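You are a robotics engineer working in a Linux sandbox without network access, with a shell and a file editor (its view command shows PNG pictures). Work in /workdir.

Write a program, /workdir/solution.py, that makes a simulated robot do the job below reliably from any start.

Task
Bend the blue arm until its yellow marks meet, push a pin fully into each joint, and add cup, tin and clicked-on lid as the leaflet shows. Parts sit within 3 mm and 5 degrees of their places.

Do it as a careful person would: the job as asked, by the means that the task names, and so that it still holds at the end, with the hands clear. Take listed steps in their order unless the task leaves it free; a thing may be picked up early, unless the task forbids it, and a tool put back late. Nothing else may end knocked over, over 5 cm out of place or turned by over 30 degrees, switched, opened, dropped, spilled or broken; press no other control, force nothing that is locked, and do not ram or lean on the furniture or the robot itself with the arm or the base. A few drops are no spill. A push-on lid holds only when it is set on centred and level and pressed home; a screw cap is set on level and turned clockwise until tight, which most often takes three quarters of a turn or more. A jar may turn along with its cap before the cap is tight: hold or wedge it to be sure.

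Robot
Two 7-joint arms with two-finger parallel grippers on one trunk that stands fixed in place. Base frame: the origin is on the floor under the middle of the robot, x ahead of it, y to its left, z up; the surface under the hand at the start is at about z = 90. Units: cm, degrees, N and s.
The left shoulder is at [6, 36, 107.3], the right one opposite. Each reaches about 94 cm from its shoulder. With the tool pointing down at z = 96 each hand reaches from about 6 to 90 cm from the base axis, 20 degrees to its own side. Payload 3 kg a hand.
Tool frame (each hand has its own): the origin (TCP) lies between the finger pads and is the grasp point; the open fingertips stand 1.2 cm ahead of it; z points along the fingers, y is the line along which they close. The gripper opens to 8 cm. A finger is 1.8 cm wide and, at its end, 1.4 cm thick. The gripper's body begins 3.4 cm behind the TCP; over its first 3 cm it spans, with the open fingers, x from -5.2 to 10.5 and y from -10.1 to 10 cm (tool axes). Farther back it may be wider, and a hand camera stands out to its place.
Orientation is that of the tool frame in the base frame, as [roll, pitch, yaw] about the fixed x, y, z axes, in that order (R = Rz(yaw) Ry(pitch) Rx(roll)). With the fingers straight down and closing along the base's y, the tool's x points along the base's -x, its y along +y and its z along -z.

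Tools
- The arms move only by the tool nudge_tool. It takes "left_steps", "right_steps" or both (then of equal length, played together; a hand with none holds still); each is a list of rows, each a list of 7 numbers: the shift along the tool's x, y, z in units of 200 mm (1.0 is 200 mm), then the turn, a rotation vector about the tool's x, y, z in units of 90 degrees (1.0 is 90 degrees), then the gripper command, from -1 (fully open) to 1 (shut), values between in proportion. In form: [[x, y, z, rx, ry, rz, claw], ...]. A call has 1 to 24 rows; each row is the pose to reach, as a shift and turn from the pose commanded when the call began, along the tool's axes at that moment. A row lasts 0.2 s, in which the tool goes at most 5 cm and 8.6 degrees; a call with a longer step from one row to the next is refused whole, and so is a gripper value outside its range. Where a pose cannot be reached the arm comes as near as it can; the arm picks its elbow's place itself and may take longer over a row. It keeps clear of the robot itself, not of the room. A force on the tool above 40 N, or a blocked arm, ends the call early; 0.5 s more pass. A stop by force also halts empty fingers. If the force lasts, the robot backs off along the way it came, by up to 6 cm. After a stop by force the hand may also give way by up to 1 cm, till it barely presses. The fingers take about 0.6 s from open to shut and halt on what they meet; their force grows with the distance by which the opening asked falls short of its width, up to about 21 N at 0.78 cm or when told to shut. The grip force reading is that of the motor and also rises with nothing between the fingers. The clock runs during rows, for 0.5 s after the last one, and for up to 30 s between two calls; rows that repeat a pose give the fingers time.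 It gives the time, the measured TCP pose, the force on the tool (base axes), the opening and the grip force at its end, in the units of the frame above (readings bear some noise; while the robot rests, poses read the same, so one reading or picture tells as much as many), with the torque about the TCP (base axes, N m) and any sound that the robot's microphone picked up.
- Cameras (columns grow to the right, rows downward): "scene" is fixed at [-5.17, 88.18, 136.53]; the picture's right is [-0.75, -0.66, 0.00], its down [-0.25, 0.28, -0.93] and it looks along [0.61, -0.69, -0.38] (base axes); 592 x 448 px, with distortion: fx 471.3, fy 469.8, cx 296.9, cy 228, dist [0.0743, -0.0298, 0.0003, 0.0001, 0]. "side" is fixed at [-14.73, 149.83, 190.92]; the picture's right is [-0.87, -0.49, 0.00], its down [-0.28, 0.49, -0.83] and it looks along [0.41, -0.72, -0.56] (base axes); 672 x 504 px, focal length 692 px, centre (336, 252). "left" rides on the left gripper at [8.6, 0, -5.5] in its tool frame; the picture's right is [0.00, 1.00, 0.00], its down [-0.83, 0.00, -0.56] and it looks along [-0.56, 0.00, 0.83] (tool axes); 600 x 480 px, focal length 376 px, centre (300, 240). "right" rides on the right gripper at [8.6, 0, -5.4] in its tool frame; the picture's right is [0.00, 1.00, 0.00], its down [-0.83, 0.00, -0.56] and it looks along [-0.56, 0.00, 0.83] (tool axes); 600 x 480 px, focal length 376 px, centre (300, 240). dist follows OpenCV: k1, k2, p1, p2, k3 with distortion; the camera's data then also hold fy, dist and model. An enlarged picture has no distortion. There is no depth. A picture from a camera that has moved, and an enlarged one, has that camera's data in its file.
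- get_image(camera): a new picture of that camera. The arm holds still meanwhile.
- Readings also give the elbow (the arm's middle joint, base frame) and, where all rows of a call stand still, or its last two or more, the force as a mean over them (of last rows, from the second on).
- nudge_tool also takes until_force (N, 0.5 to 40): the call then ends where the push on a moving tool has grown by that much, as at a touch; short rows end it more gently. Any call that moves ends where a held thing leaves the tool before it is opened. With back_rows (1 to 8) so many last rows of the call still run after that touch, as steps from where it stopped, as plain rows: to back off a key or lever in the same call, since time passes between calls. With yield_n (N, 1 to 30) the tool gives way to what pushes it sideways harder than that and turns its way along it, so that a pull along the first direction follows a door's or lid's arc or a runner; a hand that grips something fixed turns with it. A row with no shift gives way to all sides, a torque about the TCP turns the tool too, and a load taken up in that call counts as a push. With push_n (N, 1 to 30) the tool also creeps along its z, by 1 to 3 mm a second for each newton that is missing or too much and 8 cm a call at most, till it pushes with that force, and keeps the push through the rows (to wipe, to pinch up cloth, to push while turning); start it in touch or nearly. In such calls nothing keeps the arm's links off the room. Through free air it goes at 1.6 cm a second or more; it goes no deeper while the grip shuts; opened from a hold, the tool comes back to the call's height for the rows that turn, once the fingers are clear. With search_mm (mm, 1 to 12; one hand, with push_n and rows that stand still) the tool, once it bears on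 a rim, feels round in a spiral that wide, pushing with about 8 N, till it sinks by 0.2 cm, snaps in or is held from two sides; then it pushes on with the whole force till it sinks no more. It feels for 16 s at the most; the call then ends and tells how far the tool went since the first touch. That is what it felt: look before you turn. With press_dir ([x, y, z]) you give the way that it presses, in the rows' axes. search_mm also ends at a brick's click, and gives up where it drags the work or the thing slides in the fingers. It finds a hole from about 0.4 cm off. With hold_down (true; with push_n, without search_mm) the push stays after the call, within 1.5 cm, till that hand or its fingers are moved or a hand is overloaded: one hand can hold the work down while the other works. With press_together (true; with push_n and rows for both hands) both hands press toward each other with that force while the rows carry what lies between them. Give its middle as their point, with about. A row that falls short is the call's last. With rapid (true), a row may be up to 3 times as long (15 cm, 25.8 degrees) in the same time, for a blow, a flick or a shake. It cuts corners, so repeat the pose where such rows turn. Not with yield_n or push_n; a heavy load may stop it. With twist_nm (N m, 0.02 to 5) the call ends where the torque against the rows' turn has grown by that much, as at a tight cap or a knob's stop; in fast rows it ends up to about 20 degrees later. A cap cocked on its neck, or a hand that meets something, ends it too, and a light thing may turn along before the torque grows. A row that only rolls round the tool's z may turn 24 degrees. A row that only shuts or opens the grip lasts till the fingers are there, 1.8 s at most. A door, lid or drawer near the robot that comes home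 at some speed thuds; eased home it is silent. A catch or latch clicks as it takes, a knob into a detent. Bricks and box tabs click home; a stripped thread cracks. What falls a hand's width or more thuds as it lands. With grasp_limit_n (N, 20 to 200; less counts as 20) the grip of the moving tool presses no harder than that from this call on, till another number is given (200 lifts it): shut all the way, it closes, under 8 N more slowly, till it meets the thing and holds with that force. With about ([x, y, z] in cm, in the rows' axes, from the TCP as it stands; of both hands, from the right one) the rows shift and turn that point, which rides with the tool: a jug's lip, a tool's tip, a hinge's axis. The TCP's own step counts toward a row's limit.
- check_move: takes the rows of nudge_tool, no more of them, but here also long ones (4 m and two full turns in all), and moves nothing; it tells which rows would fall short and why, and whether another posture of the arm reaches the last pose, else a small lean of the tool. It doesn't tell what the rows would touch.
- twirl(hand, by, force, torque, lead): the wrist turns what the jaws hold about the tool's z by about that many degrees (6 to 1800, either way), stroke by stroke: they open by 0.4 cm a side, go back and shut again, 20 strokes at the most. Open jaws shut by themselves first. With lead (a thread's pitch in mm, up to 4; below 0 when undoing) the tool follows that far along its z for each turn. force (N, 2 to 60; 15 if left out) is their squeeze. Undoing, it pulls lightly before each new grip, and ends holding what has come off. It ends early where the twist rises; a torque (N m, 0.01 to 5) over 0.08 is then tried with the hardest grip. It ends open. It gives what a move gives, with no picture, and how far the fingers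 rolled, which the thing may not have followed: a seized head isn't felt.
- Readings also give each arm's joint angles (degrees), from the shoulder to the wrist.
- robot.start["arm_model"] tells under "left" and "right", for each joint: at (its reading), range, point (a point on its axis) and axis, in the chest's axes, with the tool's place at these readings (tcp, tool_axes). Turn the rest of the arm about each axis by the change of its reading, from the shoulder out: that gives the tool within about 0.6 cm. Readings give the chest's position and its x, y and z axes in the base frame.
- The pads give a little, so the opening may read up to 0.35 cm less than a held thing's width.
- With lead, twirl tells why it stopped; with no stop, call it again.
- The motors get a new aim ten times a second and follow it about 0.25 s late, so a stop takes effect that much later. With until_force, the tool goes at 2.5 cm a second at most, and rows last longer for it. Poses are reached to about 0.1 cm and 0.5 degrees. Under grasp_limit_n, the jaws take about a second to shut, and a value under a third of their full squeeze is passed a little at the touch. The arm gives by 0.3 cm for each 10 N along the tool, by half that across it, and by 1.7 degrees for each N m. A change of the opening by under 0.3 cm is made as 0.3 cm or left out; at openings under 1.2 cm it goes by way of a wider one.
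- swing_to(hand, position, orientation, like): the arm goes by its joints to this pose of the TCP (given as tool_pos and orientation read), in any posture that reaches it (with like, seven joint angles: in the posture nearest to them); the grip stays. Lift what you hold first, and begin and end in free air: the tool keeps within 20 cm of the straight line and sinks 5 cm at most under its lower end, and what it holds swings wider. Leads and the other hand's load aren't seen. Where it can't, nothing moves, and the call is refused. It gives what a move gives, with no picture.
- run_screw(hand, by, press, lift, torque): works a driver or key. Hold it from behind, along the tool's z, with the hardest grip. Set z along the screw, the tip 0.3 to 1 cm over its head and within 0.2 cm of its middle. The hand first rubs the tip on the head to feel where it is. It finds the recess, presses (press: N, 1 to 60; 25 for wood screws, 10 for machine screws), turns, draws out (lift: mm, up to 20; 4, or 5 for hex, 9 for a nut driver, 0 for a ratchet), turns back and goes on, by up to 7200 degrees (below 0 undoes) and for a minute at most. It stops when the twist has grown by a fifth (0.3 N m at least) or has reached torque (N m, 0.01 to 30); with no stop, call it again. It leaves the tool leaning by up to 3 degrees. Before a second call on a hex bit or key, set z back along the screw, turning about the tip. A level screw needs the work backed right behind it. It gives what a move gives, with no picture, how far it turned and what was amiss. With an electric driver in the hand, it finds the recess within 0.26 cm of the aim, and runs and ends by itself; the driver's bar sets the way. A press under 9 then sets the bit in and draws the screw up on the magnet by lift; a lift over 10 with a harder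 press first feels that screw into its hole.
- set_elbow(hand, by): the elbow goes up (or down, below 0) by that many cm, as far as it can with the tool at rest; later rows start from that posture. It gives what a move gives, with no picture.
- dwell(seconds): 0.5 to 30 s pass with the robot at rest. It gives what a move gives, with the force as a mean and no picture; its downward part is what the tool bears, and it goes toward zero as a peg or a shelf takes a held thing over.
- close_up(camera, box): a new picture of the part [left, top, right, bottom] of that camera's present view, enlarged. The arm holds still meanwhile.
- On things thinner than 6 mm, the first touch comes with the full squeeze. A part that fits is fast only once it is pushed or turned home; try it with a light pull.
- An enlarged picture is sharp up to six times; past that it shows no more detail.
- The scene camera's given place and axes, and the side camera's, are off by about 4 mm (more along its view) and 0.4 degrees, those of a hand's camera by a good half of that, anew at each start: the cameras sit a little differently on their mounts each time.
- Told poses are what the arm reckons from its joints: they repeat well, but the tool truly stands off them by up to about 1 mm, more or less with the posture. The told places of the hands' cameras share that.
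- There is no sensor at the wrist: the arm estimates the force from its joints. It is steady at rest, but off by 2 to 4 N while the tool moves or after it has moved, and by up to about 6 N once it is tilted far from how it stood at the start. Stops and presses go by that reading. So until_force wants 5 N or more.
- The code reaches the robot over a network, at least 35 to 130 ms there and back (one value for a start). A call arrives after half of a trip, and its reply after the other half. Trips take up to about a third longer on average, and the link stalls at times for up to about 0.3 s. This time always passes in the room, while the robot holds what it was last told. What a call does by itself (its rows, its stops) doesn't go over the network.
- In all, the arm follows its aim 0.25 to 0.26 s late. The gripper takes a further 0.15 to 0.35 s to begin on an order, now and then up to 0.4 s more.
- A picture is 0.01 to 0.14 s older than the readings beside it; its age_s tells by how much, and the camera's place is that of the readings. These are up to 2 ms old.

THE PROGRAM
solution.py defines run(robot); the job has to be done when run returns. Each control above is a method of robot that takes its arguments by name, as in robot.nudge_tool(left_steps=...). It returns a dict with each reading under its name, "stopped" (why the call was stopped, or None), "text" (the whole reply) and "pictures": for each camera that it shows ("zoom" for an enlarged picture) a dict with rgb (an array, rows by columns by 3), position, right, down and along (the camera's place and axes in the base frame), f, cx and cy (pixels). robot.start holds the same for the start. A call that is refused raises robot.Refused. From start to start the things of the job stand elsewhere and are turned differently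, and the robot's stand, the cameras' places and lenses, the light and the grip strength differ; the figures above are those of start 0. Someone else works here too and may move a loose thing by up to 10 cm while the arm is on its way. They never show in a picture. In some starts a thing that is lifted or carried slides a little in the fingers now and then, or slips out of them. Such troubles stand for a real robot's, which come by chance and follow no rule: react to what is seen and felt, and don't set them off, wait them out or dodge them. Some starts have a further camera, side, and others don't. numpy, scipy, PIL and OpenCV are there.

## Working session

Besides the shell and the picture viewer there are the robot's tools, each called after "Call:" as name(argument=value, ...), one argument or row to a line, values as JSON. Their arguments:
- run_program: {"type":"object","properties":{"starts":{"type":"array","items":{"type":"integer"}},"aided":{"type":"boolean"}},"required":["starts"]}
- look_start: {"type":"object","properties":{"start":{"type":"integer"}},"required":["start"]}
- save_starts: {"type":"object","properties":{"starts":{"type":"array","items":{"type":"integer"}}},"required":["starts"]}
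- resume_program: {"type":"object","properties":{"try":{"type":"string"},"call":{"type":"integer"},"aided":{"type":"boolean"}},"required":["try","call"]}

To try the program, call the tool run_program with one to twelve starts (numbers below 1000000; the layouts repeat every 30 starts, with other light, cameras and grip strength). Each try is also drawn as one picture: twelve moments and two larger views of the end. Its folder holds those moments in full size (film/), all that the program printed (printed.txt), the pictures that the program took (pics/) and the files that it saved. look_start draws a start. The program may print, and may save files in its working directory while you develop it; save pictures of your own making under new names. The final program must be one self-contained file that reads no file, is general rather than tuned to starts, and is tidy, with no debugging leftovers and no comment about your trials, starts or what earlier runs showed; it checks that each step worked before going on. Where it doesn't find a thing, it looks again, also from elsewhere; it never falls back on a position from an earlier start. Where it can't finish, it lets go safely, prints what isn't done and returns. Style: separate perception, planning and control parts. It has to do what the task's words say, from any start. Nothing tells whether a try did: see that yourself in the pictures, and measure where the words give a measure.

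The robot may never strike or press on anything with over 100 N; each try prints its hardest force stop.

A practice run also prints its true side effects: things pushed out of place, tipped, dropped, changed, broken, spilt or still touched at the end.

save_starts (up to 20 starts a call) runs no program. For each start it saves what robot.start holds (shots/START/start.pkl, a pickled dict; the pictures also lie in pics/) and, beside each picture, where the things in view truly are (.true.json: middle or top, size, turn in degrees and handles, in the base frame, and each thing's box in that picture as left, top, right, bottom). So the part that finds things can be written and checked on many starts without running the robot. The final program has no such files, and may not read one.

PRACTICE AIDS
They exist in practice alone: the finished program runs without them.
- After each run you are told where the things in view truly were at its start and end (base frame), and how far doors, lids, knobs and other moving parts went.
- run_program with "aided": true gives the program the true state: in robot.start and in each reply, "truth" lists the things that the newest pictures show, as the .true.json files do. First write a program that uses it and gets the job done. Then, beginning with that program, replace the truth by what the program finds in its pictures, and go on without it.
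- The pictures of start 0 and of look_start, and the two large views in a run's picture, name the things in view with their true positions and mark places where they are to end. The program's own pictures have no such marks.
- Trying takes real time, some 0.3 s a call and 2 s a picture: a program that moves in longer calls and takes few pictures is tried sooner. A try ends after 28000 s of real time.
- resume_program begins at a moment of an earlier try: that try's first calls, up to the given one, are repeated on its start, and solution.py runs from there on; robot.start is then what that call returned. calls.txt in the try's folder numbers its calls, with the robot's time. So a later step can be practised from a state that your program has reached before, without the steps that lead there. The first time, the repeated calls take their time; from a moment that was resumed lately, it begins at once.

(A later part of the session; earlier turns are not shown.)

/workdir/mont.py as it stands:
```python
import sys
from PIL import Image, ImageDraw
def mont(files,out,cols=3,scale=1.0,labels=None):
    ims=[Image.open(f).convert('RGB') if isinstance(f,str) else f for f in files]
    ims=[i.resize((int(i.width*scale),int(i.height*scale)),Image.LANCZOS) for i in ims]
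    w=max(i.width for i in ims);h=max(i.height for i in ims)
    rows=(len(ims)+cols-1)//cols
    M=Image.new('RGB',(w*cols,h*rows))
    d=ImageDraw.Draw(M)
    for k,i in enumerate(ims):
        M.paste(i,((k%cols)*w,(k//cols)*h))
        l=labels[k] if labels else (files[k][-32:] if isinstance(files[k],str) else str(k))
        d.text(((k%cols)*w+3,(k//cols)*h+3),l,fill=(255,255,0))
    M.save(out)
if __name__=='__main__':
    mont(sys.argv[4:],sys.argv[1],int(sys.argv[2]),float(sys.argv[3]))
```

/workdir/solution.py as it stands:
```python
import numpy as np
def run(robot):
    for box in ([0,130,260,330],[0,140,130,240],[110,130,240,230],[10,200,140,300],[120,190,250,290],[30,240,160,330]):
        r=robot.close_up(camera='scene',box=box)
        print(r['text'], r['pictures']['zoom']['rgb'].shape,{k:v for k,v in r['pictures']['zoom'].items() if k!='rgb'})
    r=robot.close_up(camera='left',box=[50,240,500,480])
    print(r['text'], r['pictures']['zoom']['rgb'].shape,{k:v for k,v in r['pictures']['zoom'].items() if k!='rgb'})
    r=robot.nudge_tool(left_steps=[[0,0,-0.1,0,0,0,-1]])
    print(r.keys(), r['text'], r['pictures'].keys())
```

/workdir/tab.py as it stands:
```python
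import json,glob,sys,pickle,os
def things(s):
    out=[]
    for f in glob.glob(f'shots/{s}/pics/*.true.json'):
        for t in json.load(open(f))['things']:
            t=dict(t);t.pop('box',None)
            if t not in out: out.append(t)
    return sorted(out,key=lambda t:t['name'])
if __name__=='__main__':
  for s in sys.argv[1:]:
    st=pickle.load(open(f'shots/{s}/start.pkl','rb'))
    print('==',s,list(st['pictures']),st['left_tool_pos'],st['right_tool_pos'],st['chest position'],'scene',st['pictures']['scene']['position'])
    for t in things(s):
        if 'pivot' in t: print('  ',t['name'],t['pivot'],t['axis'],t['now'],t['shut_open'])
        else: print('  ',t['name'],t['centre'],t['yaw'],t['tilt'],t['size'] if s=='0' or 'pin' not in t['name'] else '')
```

View /tmp/m.png

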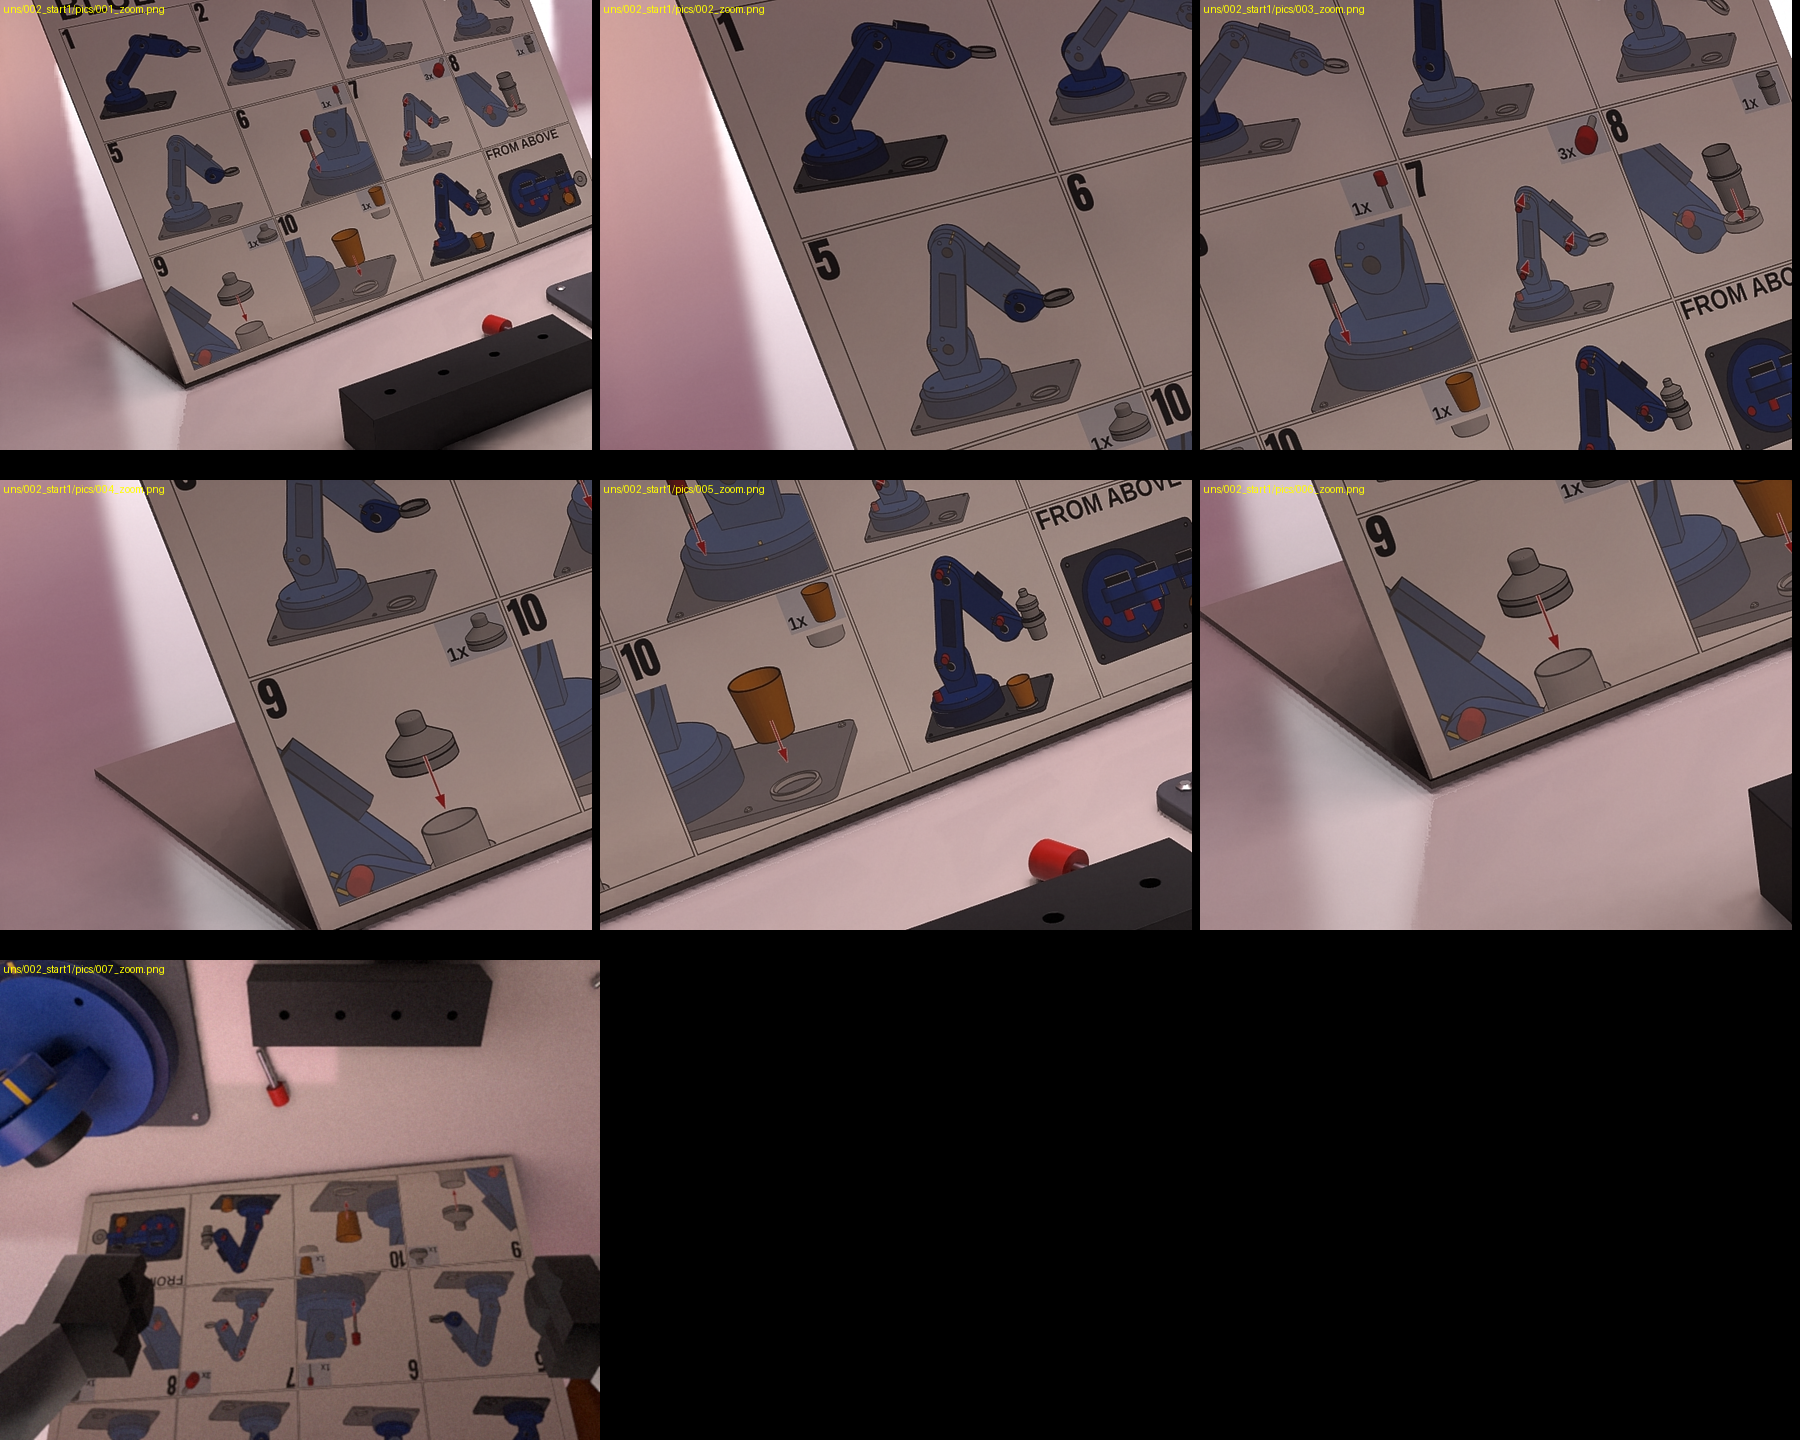

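```bash
cd /workdir; mkdir -p dev; cat > dev/lib0.py <<'E'
import numpy as np, math, json
from scipy.spatial.transform import Rotation as Rot
def unit(v):
    v=np.asarray(v,float); return v/np.linalg.norm(v)
def rot(axis,deg): return Rot.from_rotvec(unit(axis)*math.radians(deg)).as_matrix()
X,Y,Z=np.eye(3)
DOWN=np.diag([-1.,1,-1])
def frame(z,x):
    z=unit(z); x=np.asarray(x,float); x=unit(x-z*(x@z)); return np.column_stack([x,np.cross(z,x),z])
CAM_P=np.array([8.6,0,-5.45]); CAM_A=unit([-0.5629,0,0.8265]); CAM_D=unit([-0.8265,0,-0.5629])
CAM_R=np.column_stack([[0,1,0],CAM_D,CAM_A])
def look_pose(target,along,dist,down):
    along=unit(along); down=np.asarray(down,float); down=unit(down-along*(down@along))
    C=np.column_stack([np.cross(down,along),down,along])
    R=C@CAM_R.T
    return np.asarray(target)-along*dist-R@CAM_P,R
class Bot:
    def __init__(s,robot):
        s.r=robot; s.last=robot.start; s.grip={'left':-1.,'right':-1.}
    def pose(s,h):
        return np.array(s.last[h+'_tool_pos']),Rot.from_euler('xyz',s.last[h+'_orientation'],degrees=True).as_matrix()
    def call(s,name,**k):
        r=getattr(s.r,name)(**k)
        if 'left_tool_pos' in r: s.last=r
        return r
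    def rows(s,h,poses,g):
        p0,R0=s.pose(h)
        return [[*map(float,R0.T@(p-p0)/20),*map(float,Rot.from_matrix(R0.T@R).as_rotvec()/(math.pi/2)),float(g)] for p,R in poses]
    def move(s,h,p,R=None,g=None,step=3.0,ang=7.0,hold=0,**k):
        p0,R0=s.pose(h); R=R0 if R is None else R; p=np.asarray(p,float)
        if g is not None: s.grip[h]=g
        rv=Rot.from_matrix(R0.T@R).as_rotvec()
        n=max(1,math.ceil(np.linalg.norm(p-p0)/step),math.ceil(math.degrees(np.linalg.norm(rv))/ang))
        ps=[(p0+(p-p0)*i/n,R0@Rot.from_rotvec(rv*i/n).as_matrix()) for i in range(1,n+1)]+[(p,R)]*hold
        return s.path(h,ps,**k)
    def path(s,h,ps,**k):
        for i in range(0,len(ps),20):
            r=s.call('nudge_tool',**{h+'_steps':s.rows(h,ps[i:i+20],s.grip[h])},**k)
            if r['stopped']: print('STOP',r['stopped']); break
        p,R=s.pose(h)
        print(h,'t',r['t'],'at',p,'err',np.round(p-ps[-1][0],2),round(math.degrees(Rot.from_matrix(R.T@ps[-1][1]).magnitude()),2),'F',r[h+'_force'],'gap',r[h+'_finger_gap'],'q',r[h+'_joint angles'])
        return r
    def pic(s,h): return s.call('get_image',camera=h)
    def zoom(s,h,box): return s.call('close_up',camera=h,box=box)
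E
cat > dev/e1.py <<'E'
def run(robot):
    b=Bot(robot)
    for box in ([10,100,140,200],[100,90,230,190],[160,90,290,190],[170,170,290,260]): b.zoom('scene',box)
    O=np.array([63.5,8.5,90])
    b.move('left',[50,28,130]); b.move('right',[45,-30,130])
    def view(h,t,al,d,dn,zooms=()):
        p,R=look_pose(t,al,d,dn); b.move(h,p,R,hold=1); r=b.pic(h)
        print({k:v for k,v in r['pictures'][h].items() if k!='rgb'})
        for z in zooms: b.zoom(h,z)
    view('left',O+[0,0,8],[0.1,0,-1],38,[1,0,0],[[150,120,450,360]])
    view('left',O+[0,0,8],[0.87,0.3,-0.8],35,[0,0,1],[[150,120,450,360]])
    view('left',O+[0,0,10],[0.87,0.4,-0.2],30,[0,0,1],[[150,120,450,360]])
    b.move('left',[40,35,125],DOWN)
    view('right',O+[9,-15,18],[0.87,0.5,-0.8],35,[0,0,1],[[150,120,450,360]])
    view('right',O+[9,-15,18],[0.87,0.5,-0.0],30,[0,0,1],[[150,120,450,360]])
    view('right',O+[0,0,10],[0.87,0.5,-0.1],30,[0,0,1],[[150,120,450,360]])
    view('right',O+[13,-22,15],[0.87,0.5,0],22,[0,0,1],[[150,120,450,360]])
E
cat dev/lib0.py dev/e1.py > solution.py
```

```text
(no output)
```

Call:
run_program(
  starts=[1],
)

```text
start 1: the program ran to its end; ended at 26 s after 28 calls; force stops 0; side effects: none; picture: runs/003_start1/film.png
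truly, at the start (base frame, cm): red locking pin middle [49.3, 34.1, 90.8], turned -120.0 degrees; red locking pin middle [66.8, 23.2, 90.8], turned 108.0 degrees; red locking pin middle [45.9, 44.4, 90.8], turned 107.0 degrees; red locking pin middle [57.0, 49.9, 90.8], turned -131.0 degrees; small shaker tin middle [50.2, -27.0, 93.5], turned 150.0 degrees; small orange cup middle [58.2, -44.5, 92.6], turned -43.0 degrees; small shaker lid middle [62.9, -25.0, 91.7], turned 82.0 degrees; blue forearm middle [74.1, -7.6, 108.7], turned to -60.0 degrees (shut -90.0, open 15.0); blue wrist middle [75.9, -15.6, 105.1], turned to 45.0 degrees (shut -45.0, open 75.0); blue upper arm middle [65.6, 2.4, 105.8], turned to 30.0 degrees (shut -30.0, open 45.0); pin holder middle [60.0, 31.0, 92.0], turned -90.0 degrees; blue turret middle [64.0, 8.8, 96.9], turned to 30.0 degrees (shut -45.0, open 60.0); leaflet middle [87.7, 25.7, 103.3], turned -83.0 degrees
truly, at the end (base frame, cm): red locking pin middle [49.3, 34.1, 90.8], turned -120.0 degrees; red locking pin middle [66.8, 23.2, 90.8], turned 108.0 degrees; red locking pin middle [45.9, 44.4, 90.8], turned 107.0 degrees; red locking pin middle [57.0, 49.9, 90.8], turned -131.0 degrees; small shaker tin middle [50.2, -27.0, 93.5], turned 150.0 degrees; small orange cup middle [58.2, -44.5, 92.6], turned -43.0 degrees; small shaker lid middle [62.9, -25.0, 91.7], turned 82.0 degrees; blue wrist middle [75.9, -15.6, 105.1], turned to 45.0 degrees (shut -45.0, open 75.0); blue forearm middle [74.1, -7.6, 108.7], turned to -60.0 degrees (shut -90.0, open 15.0); blue upper arm middle [65.6, 2.4, 105.8], turned to 30.0 degrees (shut -30.0, open 45.0); blue turret middle [64.0, 8.8, 96.9], turned to 30.0 degrees (shut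 -45.0, open 60.0); pin holder middle [60.0, 31.0, 92.0], turned -90.0 degrees
truly, parts that move: blue forearm turns from -90 (shut) to 15 (open) degrees: -60 at the start, -60 to -60 on the way, -60 at the end; blue wrist turns from -45 (shut) to 75 (open) degrees: 45 at the start, 45 to 45 on the way, 45 at the end; blue upper arm turns from -30 (shut) to 45 (open) degrees: 30 at the start, 30 to 30 on the way, 30 at the end; blue turret turns from -45 (shut) to 60 (open) degrees: 30 at the start, 30 to 30 on the way, 30 at the end
01]), 'along': array([ 0.2279,  0.0038, -0.9736]), 'f': 376.0, 'cx': 300.0, 'cy': 240.0, 'age_s': 0.047}
left t 9.5 at [ 47.6    3.03 117.97] err [-0.1  -0.02  0.09] 0.26 F [-1.0, -0.1, -1.5] gap 8.0 q [22.3, -10.8, 18.6, 116.4, -10.1, 66.7, 63.1]
{'position': array([3.8430e+01, 1.0000e-02, 1.2107e+02]), 'right': array([-0.3233,  0.9463,  0.0029]), 'down': array([0.6241, 0.2109, 0.7524]), 'along': array([ 0.7113,  0.2451, -0.6588]), 'f': 376.0, 'cx': 300.0, 'cy': 240.0, 'age_s': 0.042}
left t 11.7 at [ 46.     0.37 108.18] err [ 0.12 -0.03  0.  ] 0.52 F [-0.2, 0.8, -2.1] gap 8.0 q [19.7, -6.5, 32.1, 129.7, -49.6, 55.8, 106.3]
{'position': array([ 36.95,  -3.77, 106.15]), 'right': array([-0.4239,  0.9057, -0.0029]), 'down': array([0.1849, 0.0897, 0.9787]), 'along': array([ 0.8866,  0.4143, -0.2055]), 'f': 376.0, 'cx': 300.0, 'cy': 240.0, 'age_s': 0.047}
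left t 15.2 at [ 40.1   35.02 125.04] err [0.1  0.02 0.04] 0.62 F [0.5, 0.5, -1.8] gap 8.0 q [26.2, -40.6, -16.3, 127.7, -10.3, 91.4, 12.8]
right t 17.5 at [ 57.31 -15.19 127.14] err [ 0.02  0.05 -0.01] 0.31 F [0.7, -1.4, 0.8] gap 8.0 q [18.2, -11.3, 2.7, 106.8, 3.6, 67.7, -10.0]
{'position': array([ 48.75, -20.09, 129.95]), 'right': array([-0.5002,  0.8659,  0.0051]), 'down': array([0.5431, 0.3092, 0.7807]), 'along': array([ 0.6743,  0.3933, -0.6249]), 'f': 376.0, 'cx': 300.0, 'cy': 240.0, 'age_s': 0.021}
right t 20.0 at [ 54.61 -16.78 112.07] err [0.02 0.01 0.03] 0.38 F [0.6, -0.9, 1.1] gap 8.0 q [61.7, -21.4, -33.1, 153.7, 30.9, -14.0, -39.5]
{'position': array([ 46.48, -21.38, 108.11]), 'right': array([-0.4962,  0.8682, -0.003 ]), 'down': array([-0.0026,  0.002 ,  1.    ]), 'along': array([0.8682, 0.4962, 0.0013]), 'f': 376.0, 'cx': 300.0, 'cy': 240.0, 'age_s': 0.041}
right t 22.6 at [ 46.02  -1.59 106.04] err [-0.01 -0.05 -0.03] 0.14 F [0.5, 0.5, 0.9] gap 8.0 q [45.0, -4.7, 12.0, 145.1, 71.1, -21.0, -50.8]
{'position': array([ 37.6 ,  -6.36, 103.05]), 'right': array([-0.4974,  0.8676,  0.0037]), 'down': array([0.0876, 0.046 , 0.9951]), 'along': array([ 0.8631,  0.4953, -0.0988]), 'f': 376.0, 'cx': 300.0, 'cy': 240.0, 'age_s': 0.025}
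right t 25.6 at [ 65.6  -19.73 109.01] err [ 0.07  0.08 -0.03] 0.28 F [1.8, -0.8, 0.4] gap 8.0 q [112.0, -17.2, -101.5, 137.4, -26.3, -13.6, 0.2]
{'position': array([ 57.46, -24.37, 105.11]), 'right': array([-0.4993,  0.8664, -0.0019]), 'down': array([0.0013, 0.003 , 1.    ]), 'along': array([ 0.8664,  0.4993, -0.0027]), 'f': 376.0, 'cx': 300.0, 'cy': 240.0, 'age_s': 0.017}
```

```bash
cd /workdir; cd runs/003_start1/pics; ls *.png | tr '\n' ' '; python3 /workdir/mont.py /tmp/m.png 2 1.3 00[1-4]_zoom.png;  python3 /workdir/mont.py /tmp/m2.png 3 1 $(ls *.png | tail -14 | head -6); python3 /workdir/mont.py /tmp/m3.png 3 1 $(ls *.png | tail -8)
```

```text
000_left.png 000_right.png 000_scene.png 000_side.png 001_zoom.png 002_zoom.png 003_zoom.png 004_zoom.png 009_left.png 010_zoom.png 012_left.png 013_zoom.png 016_left.png 017_zoom.png 021_right.png 022_zoom.png 024_right.png 025_zoom.png 028_right.png 029_zoom.png 031_right.png 032_zoom.png 
```

View /tmp/m.png

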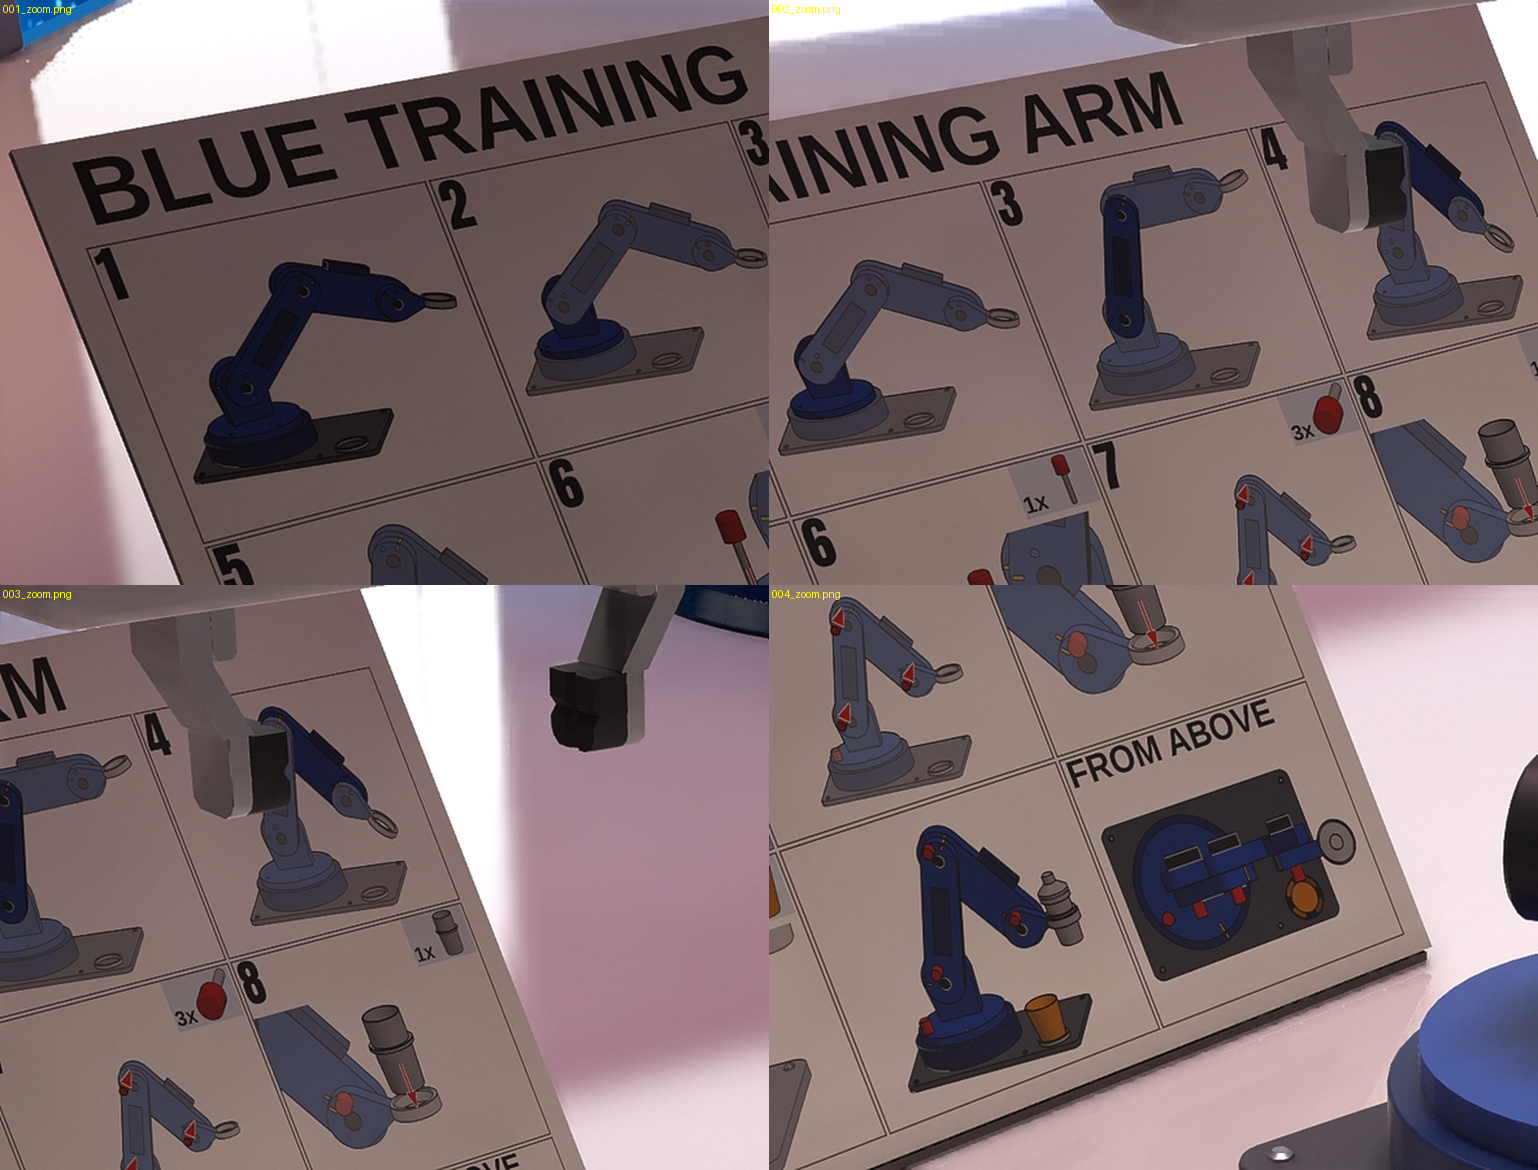

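View /tmp/m2.png

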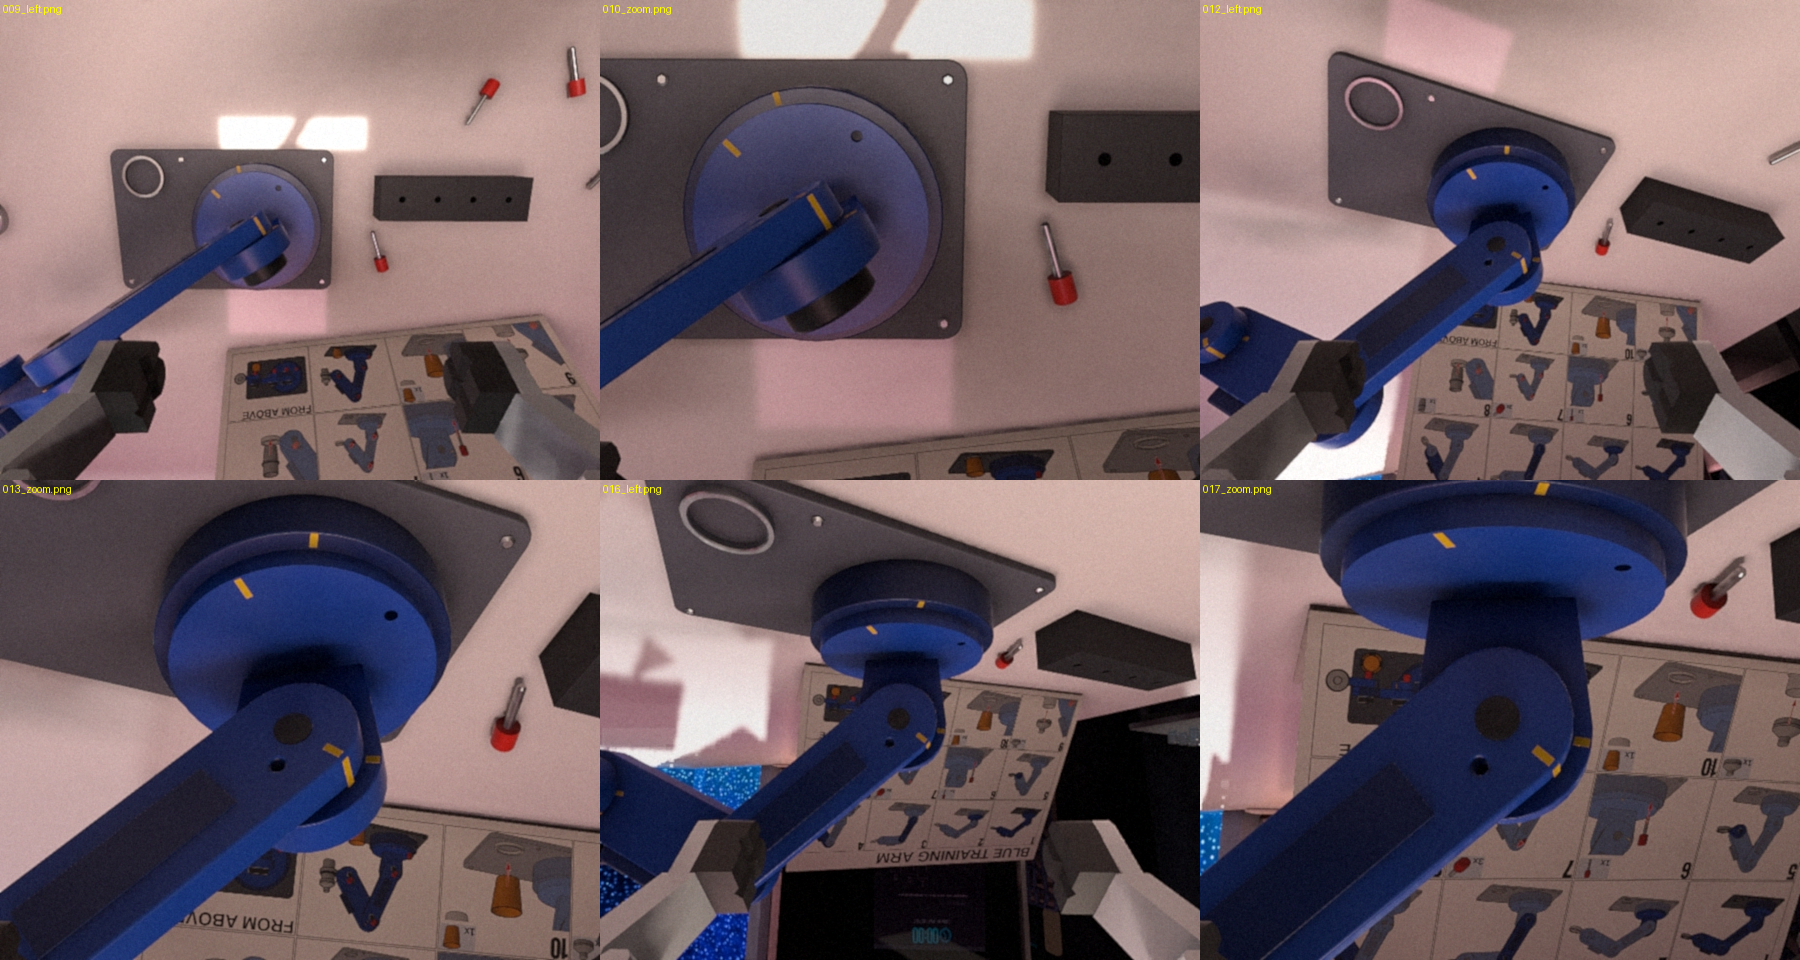

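View /tmp/m3.png

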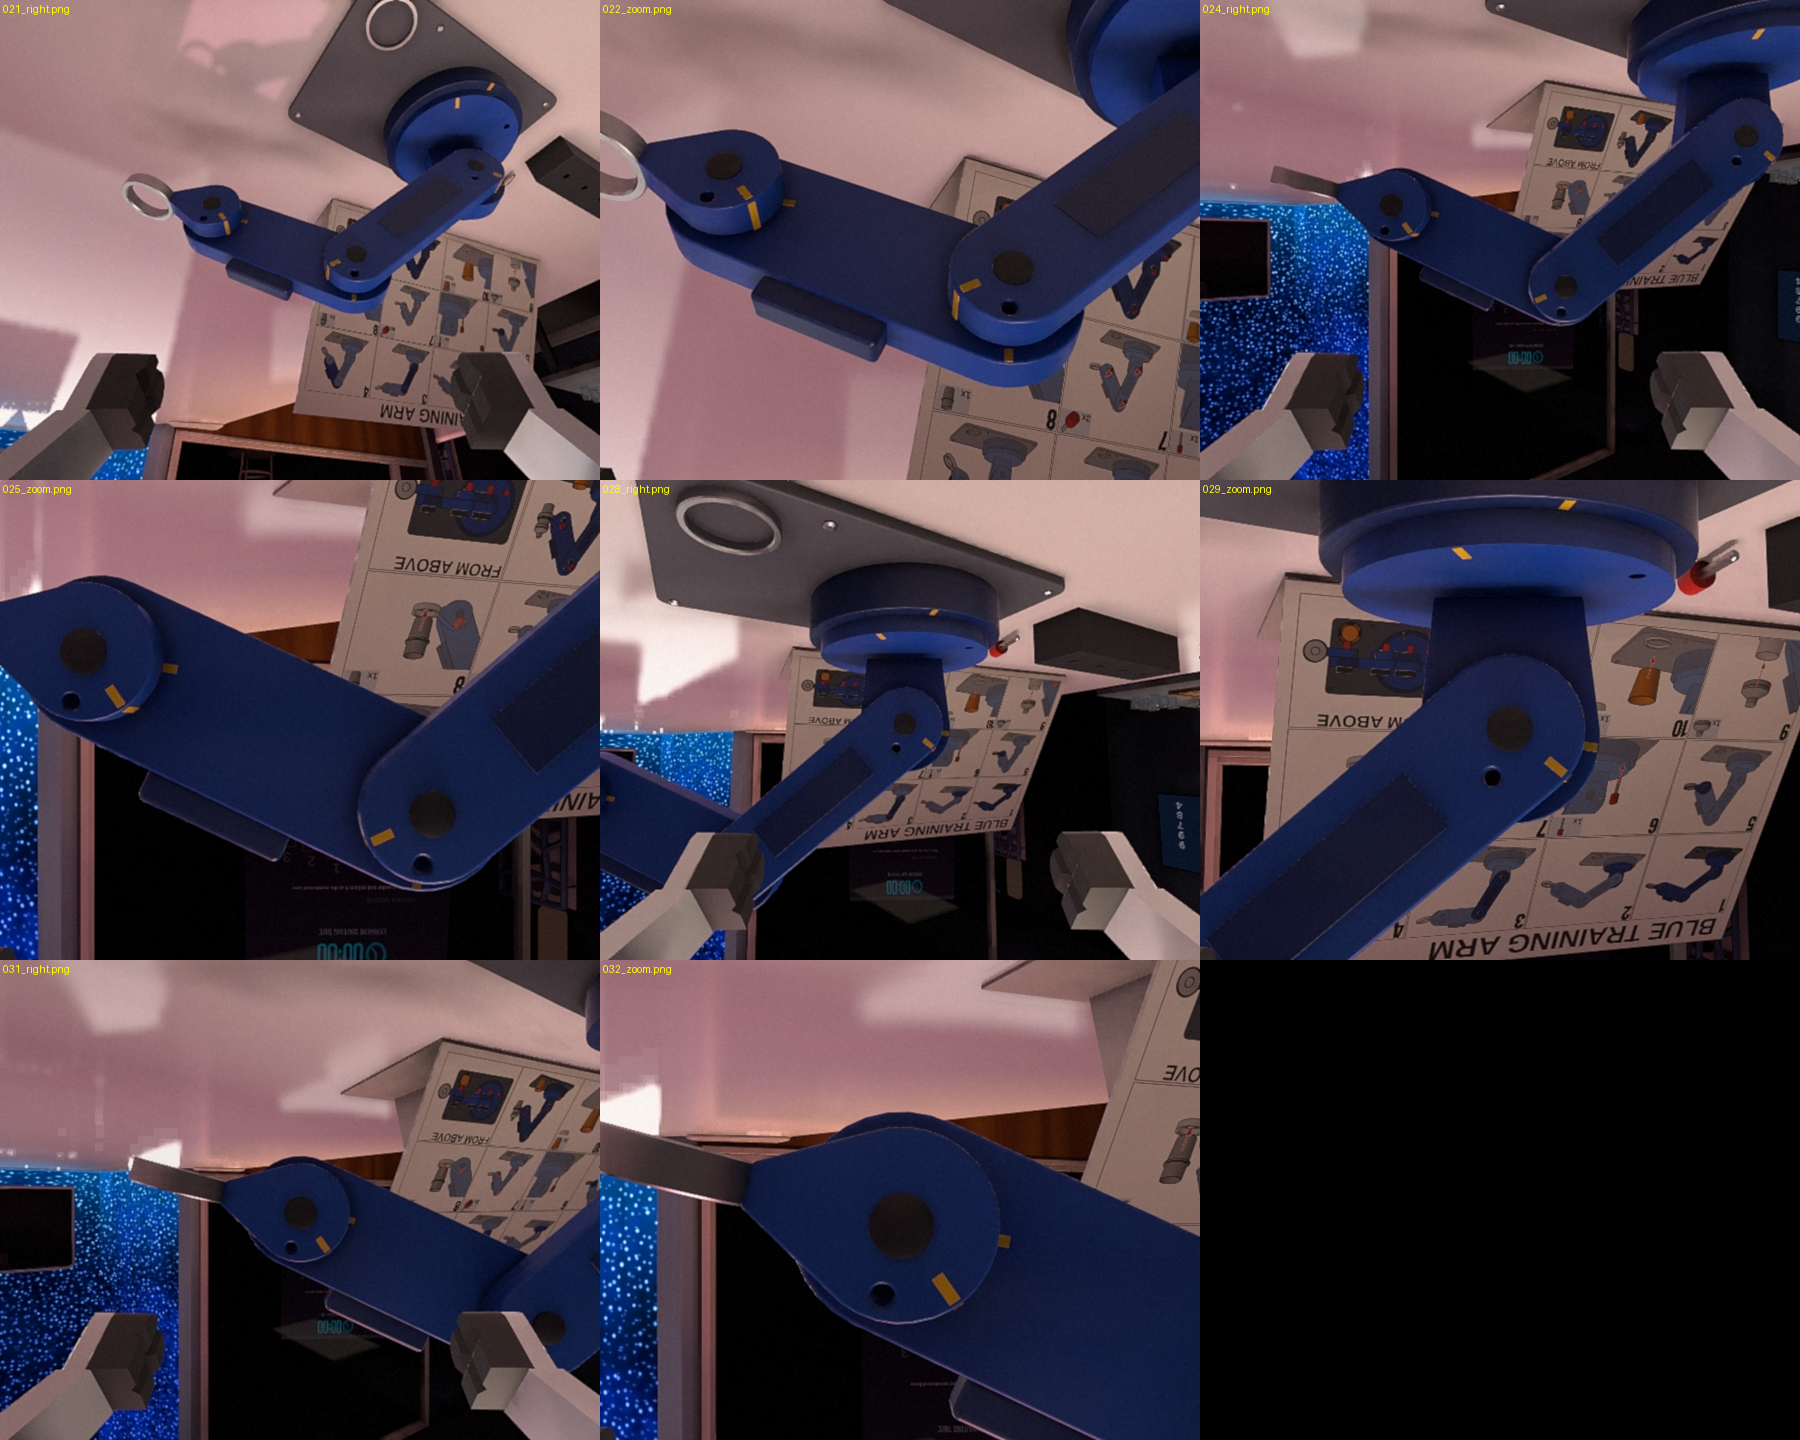

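```bash
cd /workdir; python3 tab.py 6 7 8 9 10 11 | grep -v "forearm\|upper arm\|wrist"; python3 tab.py 0 1 2 3 4 5 6 7 8 9 10 11 | grep blue | awk '{print $1,$2,$(NF-5),$(NF-4),$(NF-3),$(NF-2)}' | sort | uniq -c;  python3 mont.py /tmp/m.png 4 0.75 shots/{0,1,2,3,4,5,6,7,8,9,10,11}/pics/000_left.png
```

```text
== 6 ['scene', 'right', 'left', 'side'] [54.61, 7.21, 121.38] [39.41, -37.07, 122.93] [-0.0, 0.0, 107.29] scene [ -18.   -118.74  142.9 ]
   blue turret [63.5, -1.5, 93.8] [0.0, 0.0, 1.0] 30.0 [-45.0, 60.0]
   leaflet [90.1, 20.7, 103.3] -82.0 0 [42.0, 19.3, 26.5]
   pin holder [60.0, 21.0, 92.0] -90.0 0 
   red locking pin [44.0, 1.0, 90.8] -57.0 90 
   red locking pin [37.7, 16.7, 90.8] 137.0 90 
   red locking pin [73.6, -0.4, 90.8] 167.0 90 
   red locking pin [46.2, -10.3, 90.8] 42.0 90 
   small orange cup [50.4, -33.0, 92.6] -144.0 0 [5.1, 5.0, 5.2]
   small shaker lid [71.6, -36.9, 91.7] -157.0 0 [4.7, 4.7, 3.4]
   small shaker tin [67.6, -49.0, 93.5] 66.0 0 [4.7, 4.7, 7.0]
== 7 ['scene', 'right', 'left', 'side'] [57.52, 15.78, 125.67] [47.19, -27.21, 117.16] [0.0, -0.0, 107.3] scene [ -15.44 -103.98  147.93]
   blue turret [63.5, 3.5, 93.8] [0.0, 0.0, 1.0] 30.0 [-45.0, 60.0]
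   leaflet [83.1, 28.0, 103.3] -81.0 0 [42.0, 19.3, 26.5]
   pin holder [62.0, 26.0, 92.0] -81.0 0 
   red locking pin [46.7, 6.1, 90.8] -21.0 90 
   red locking pin [61.9, 16.4, 90.8] 80.0 90 
   red locking pin [60.4, 40.9, 90.8] 69.0 90 
   red locking pin [41.7, 31.5, 90.8] -53.0 90 
   small orange cup [66.8, -41.0, 92.6] -48.0 0 [5.1, 5.0, 5.2]
   small shaker lid [70.8, -31.9, 91.7] -55.0 0 [4.7, 4.7, 3.4]
   small shaker tin [60.2, -25.8, 93.5] -130.0 0 [4.7, 4.7, 7.0]
== 8 ['scene', 'right', 'left', 'side'] [47.33, 25.82, 122.97] [59.58, -12.97, 116.61] [-0.01, 0.01, 107.3] scene [ 11.62 -74.14 135.22]
   blue turret [58.5, 13.5, 93.8] [0.0, 0.0, 1.0] 30.0 [-45.0, 60.0]
   leaflet [80.6, 42.7, 103.3] -90.0 0 [42.0, 19.3, 26.5]
   pin holder [55.0, 36.0, 92.0] -90.0 0 
   red locking pin [57.4, 56.0, 90.8] 39.0 90 
   red locking pin [65.0, 35.5, 90.8] 18.0 90 
   red locking pin [37.1, 18.2, 90.8] 9.0 90 
   red locking pin [41.6, 8.1, 90.8] 134.0 90 
   small orange cup [59.5, -19.4, 92.6] 24.0 0 [5.1, 5.0, 5.2]
   small shaker lid [51.4, -27.7, 91.7] 131.0 0 [4.7, 4.7, 3.4]
   small shaker tin [67.7, -25.5, 93.5] -3.0 0 [4.7, 4.7, 7.0]
== 9 ['scene', 'right', 'left', 'side'] [56.14, 26.99, 120.66] [60.63, -23.54, 117.19] [0.01, -0.01, 107.28] scene [ 11.18 -70.92 130.77]
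   blue turret [58.5, 18.5, 93.8] [0.0, 0.0, 1.0] 30.0 [-45.0, 60.0]
   leaflet [79.4, 45.4, 103.3] -89.0 0 [42.0, 19.3, 26.5]
   pin holder [55.0, 41.0, 92.0] -90.0 0 
   red locking pin [61.9, 36.4, 90.8] 135.0 90 
   red locking pin [44.7, 48.5, 90.8] -35.0 90 
   red locking pin [39.0, 18.8, 90.8] -130.0 90 
   red locking pin [44.3, 39.4, 90.8] -139.0 90 
   small orange cup [47.0, -9.0, 92.6] -42.0 0 [5.1, 5.0, 5.2]
   small shaker lid [46.2, -24.3, 91.7] -90.0 0 [4.7, 4.7, 3.4]
   small shaker tin [66.3, -14.1, 93.5] -150.0 0 [4.7, 4.7, 7.0]
== 10 ['scene', 'right', 'left', 'side'] [67.63, 15.75, 116.49] [46.27, -26.96, 115.26] [-0.0, 0.0, 107.3] scene [  3.54  75.25 131.74]
   blue turret [58.5, -1.5, 93.8] [0.0, 0.0, 1.0] 30.0 [-45.0, 60.0]
   leaflet [84.6, 19.9, 103.3] -76.0 0 [42.0, 19.3, 26.5]
   pin holder [55.0, 21.0, 92.0] -90.0 0 
   red locking pin [48.9, 18.9, 90.8] 46.0 90 
   red locking pin [62.3, 15.9, 90.8] 77.0 90 
   red locking pin [61.6, 35.8, 90.8] 92.0 90 
   red locking pin [40.8, 10.1, 90.8] -11.0 90 
   small orange cup [55.5, -57.6, 92.6] -172.0 0 [5.1, 5.0, 5.2]
   small shaker lid [33.7, -34.0, 91.7] 23.0 0 [4.7, 4.7, 3.4]
   small shaker tin [63.7, -33.7, 93.5] -109.0 0 [4.7, 4.7, 7.0]
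== 11 ['scene', 'right', 'left', 'side'] [58.26, 20.31, 124.5] [43.54, -29.09, 117.21] [0.02, -0.0, 107.29] scene [ 13.81  83.64 144.2 ]
   blue turret [58.5, 3.5, 93.8] [0.0, 0.0, 1.0] 30.0 [-45.0, 60.0]
   leaflet [87.3, 20.1, 103.3] -86.0 0 [42.0, 19.3, 26.5]
   pin holder [55.0, 26.0, 92.0] -90.0 0 
   red locking pin [35.2, 19.7, 90.8] 131.0 90 
   red locking pin [46.2, 26.1, 90.8] -39.0 90 
   red locking pin [61.2, 33.0, 90.8] -153.0 90 
   red locking pin [53.7, 40.5, 90.8] 44.0 90 
   small orange cup [56.0, -25.0, 92.6] -54.0 0 [5.1, 5.0, 5.2]
   small shaker lid [38.3, -37.5, 91.7] 68.0 0 [4.7, 4.7, 3.4]
   small shaker tin [62.4, -40.0, 93.5] -97.0 0 [4.7, 4.7, 7.0]
     12 blue forearm [0.87, 0.5, 0.0] -60.0
     12 blue turret [0.0, 0.0, 1.0] 30.0
     12 blue upper [0.87, 0.5, 0.0] 30.0
     12 blue wrist [0.87, 0.5, 0.0] 45.0
```

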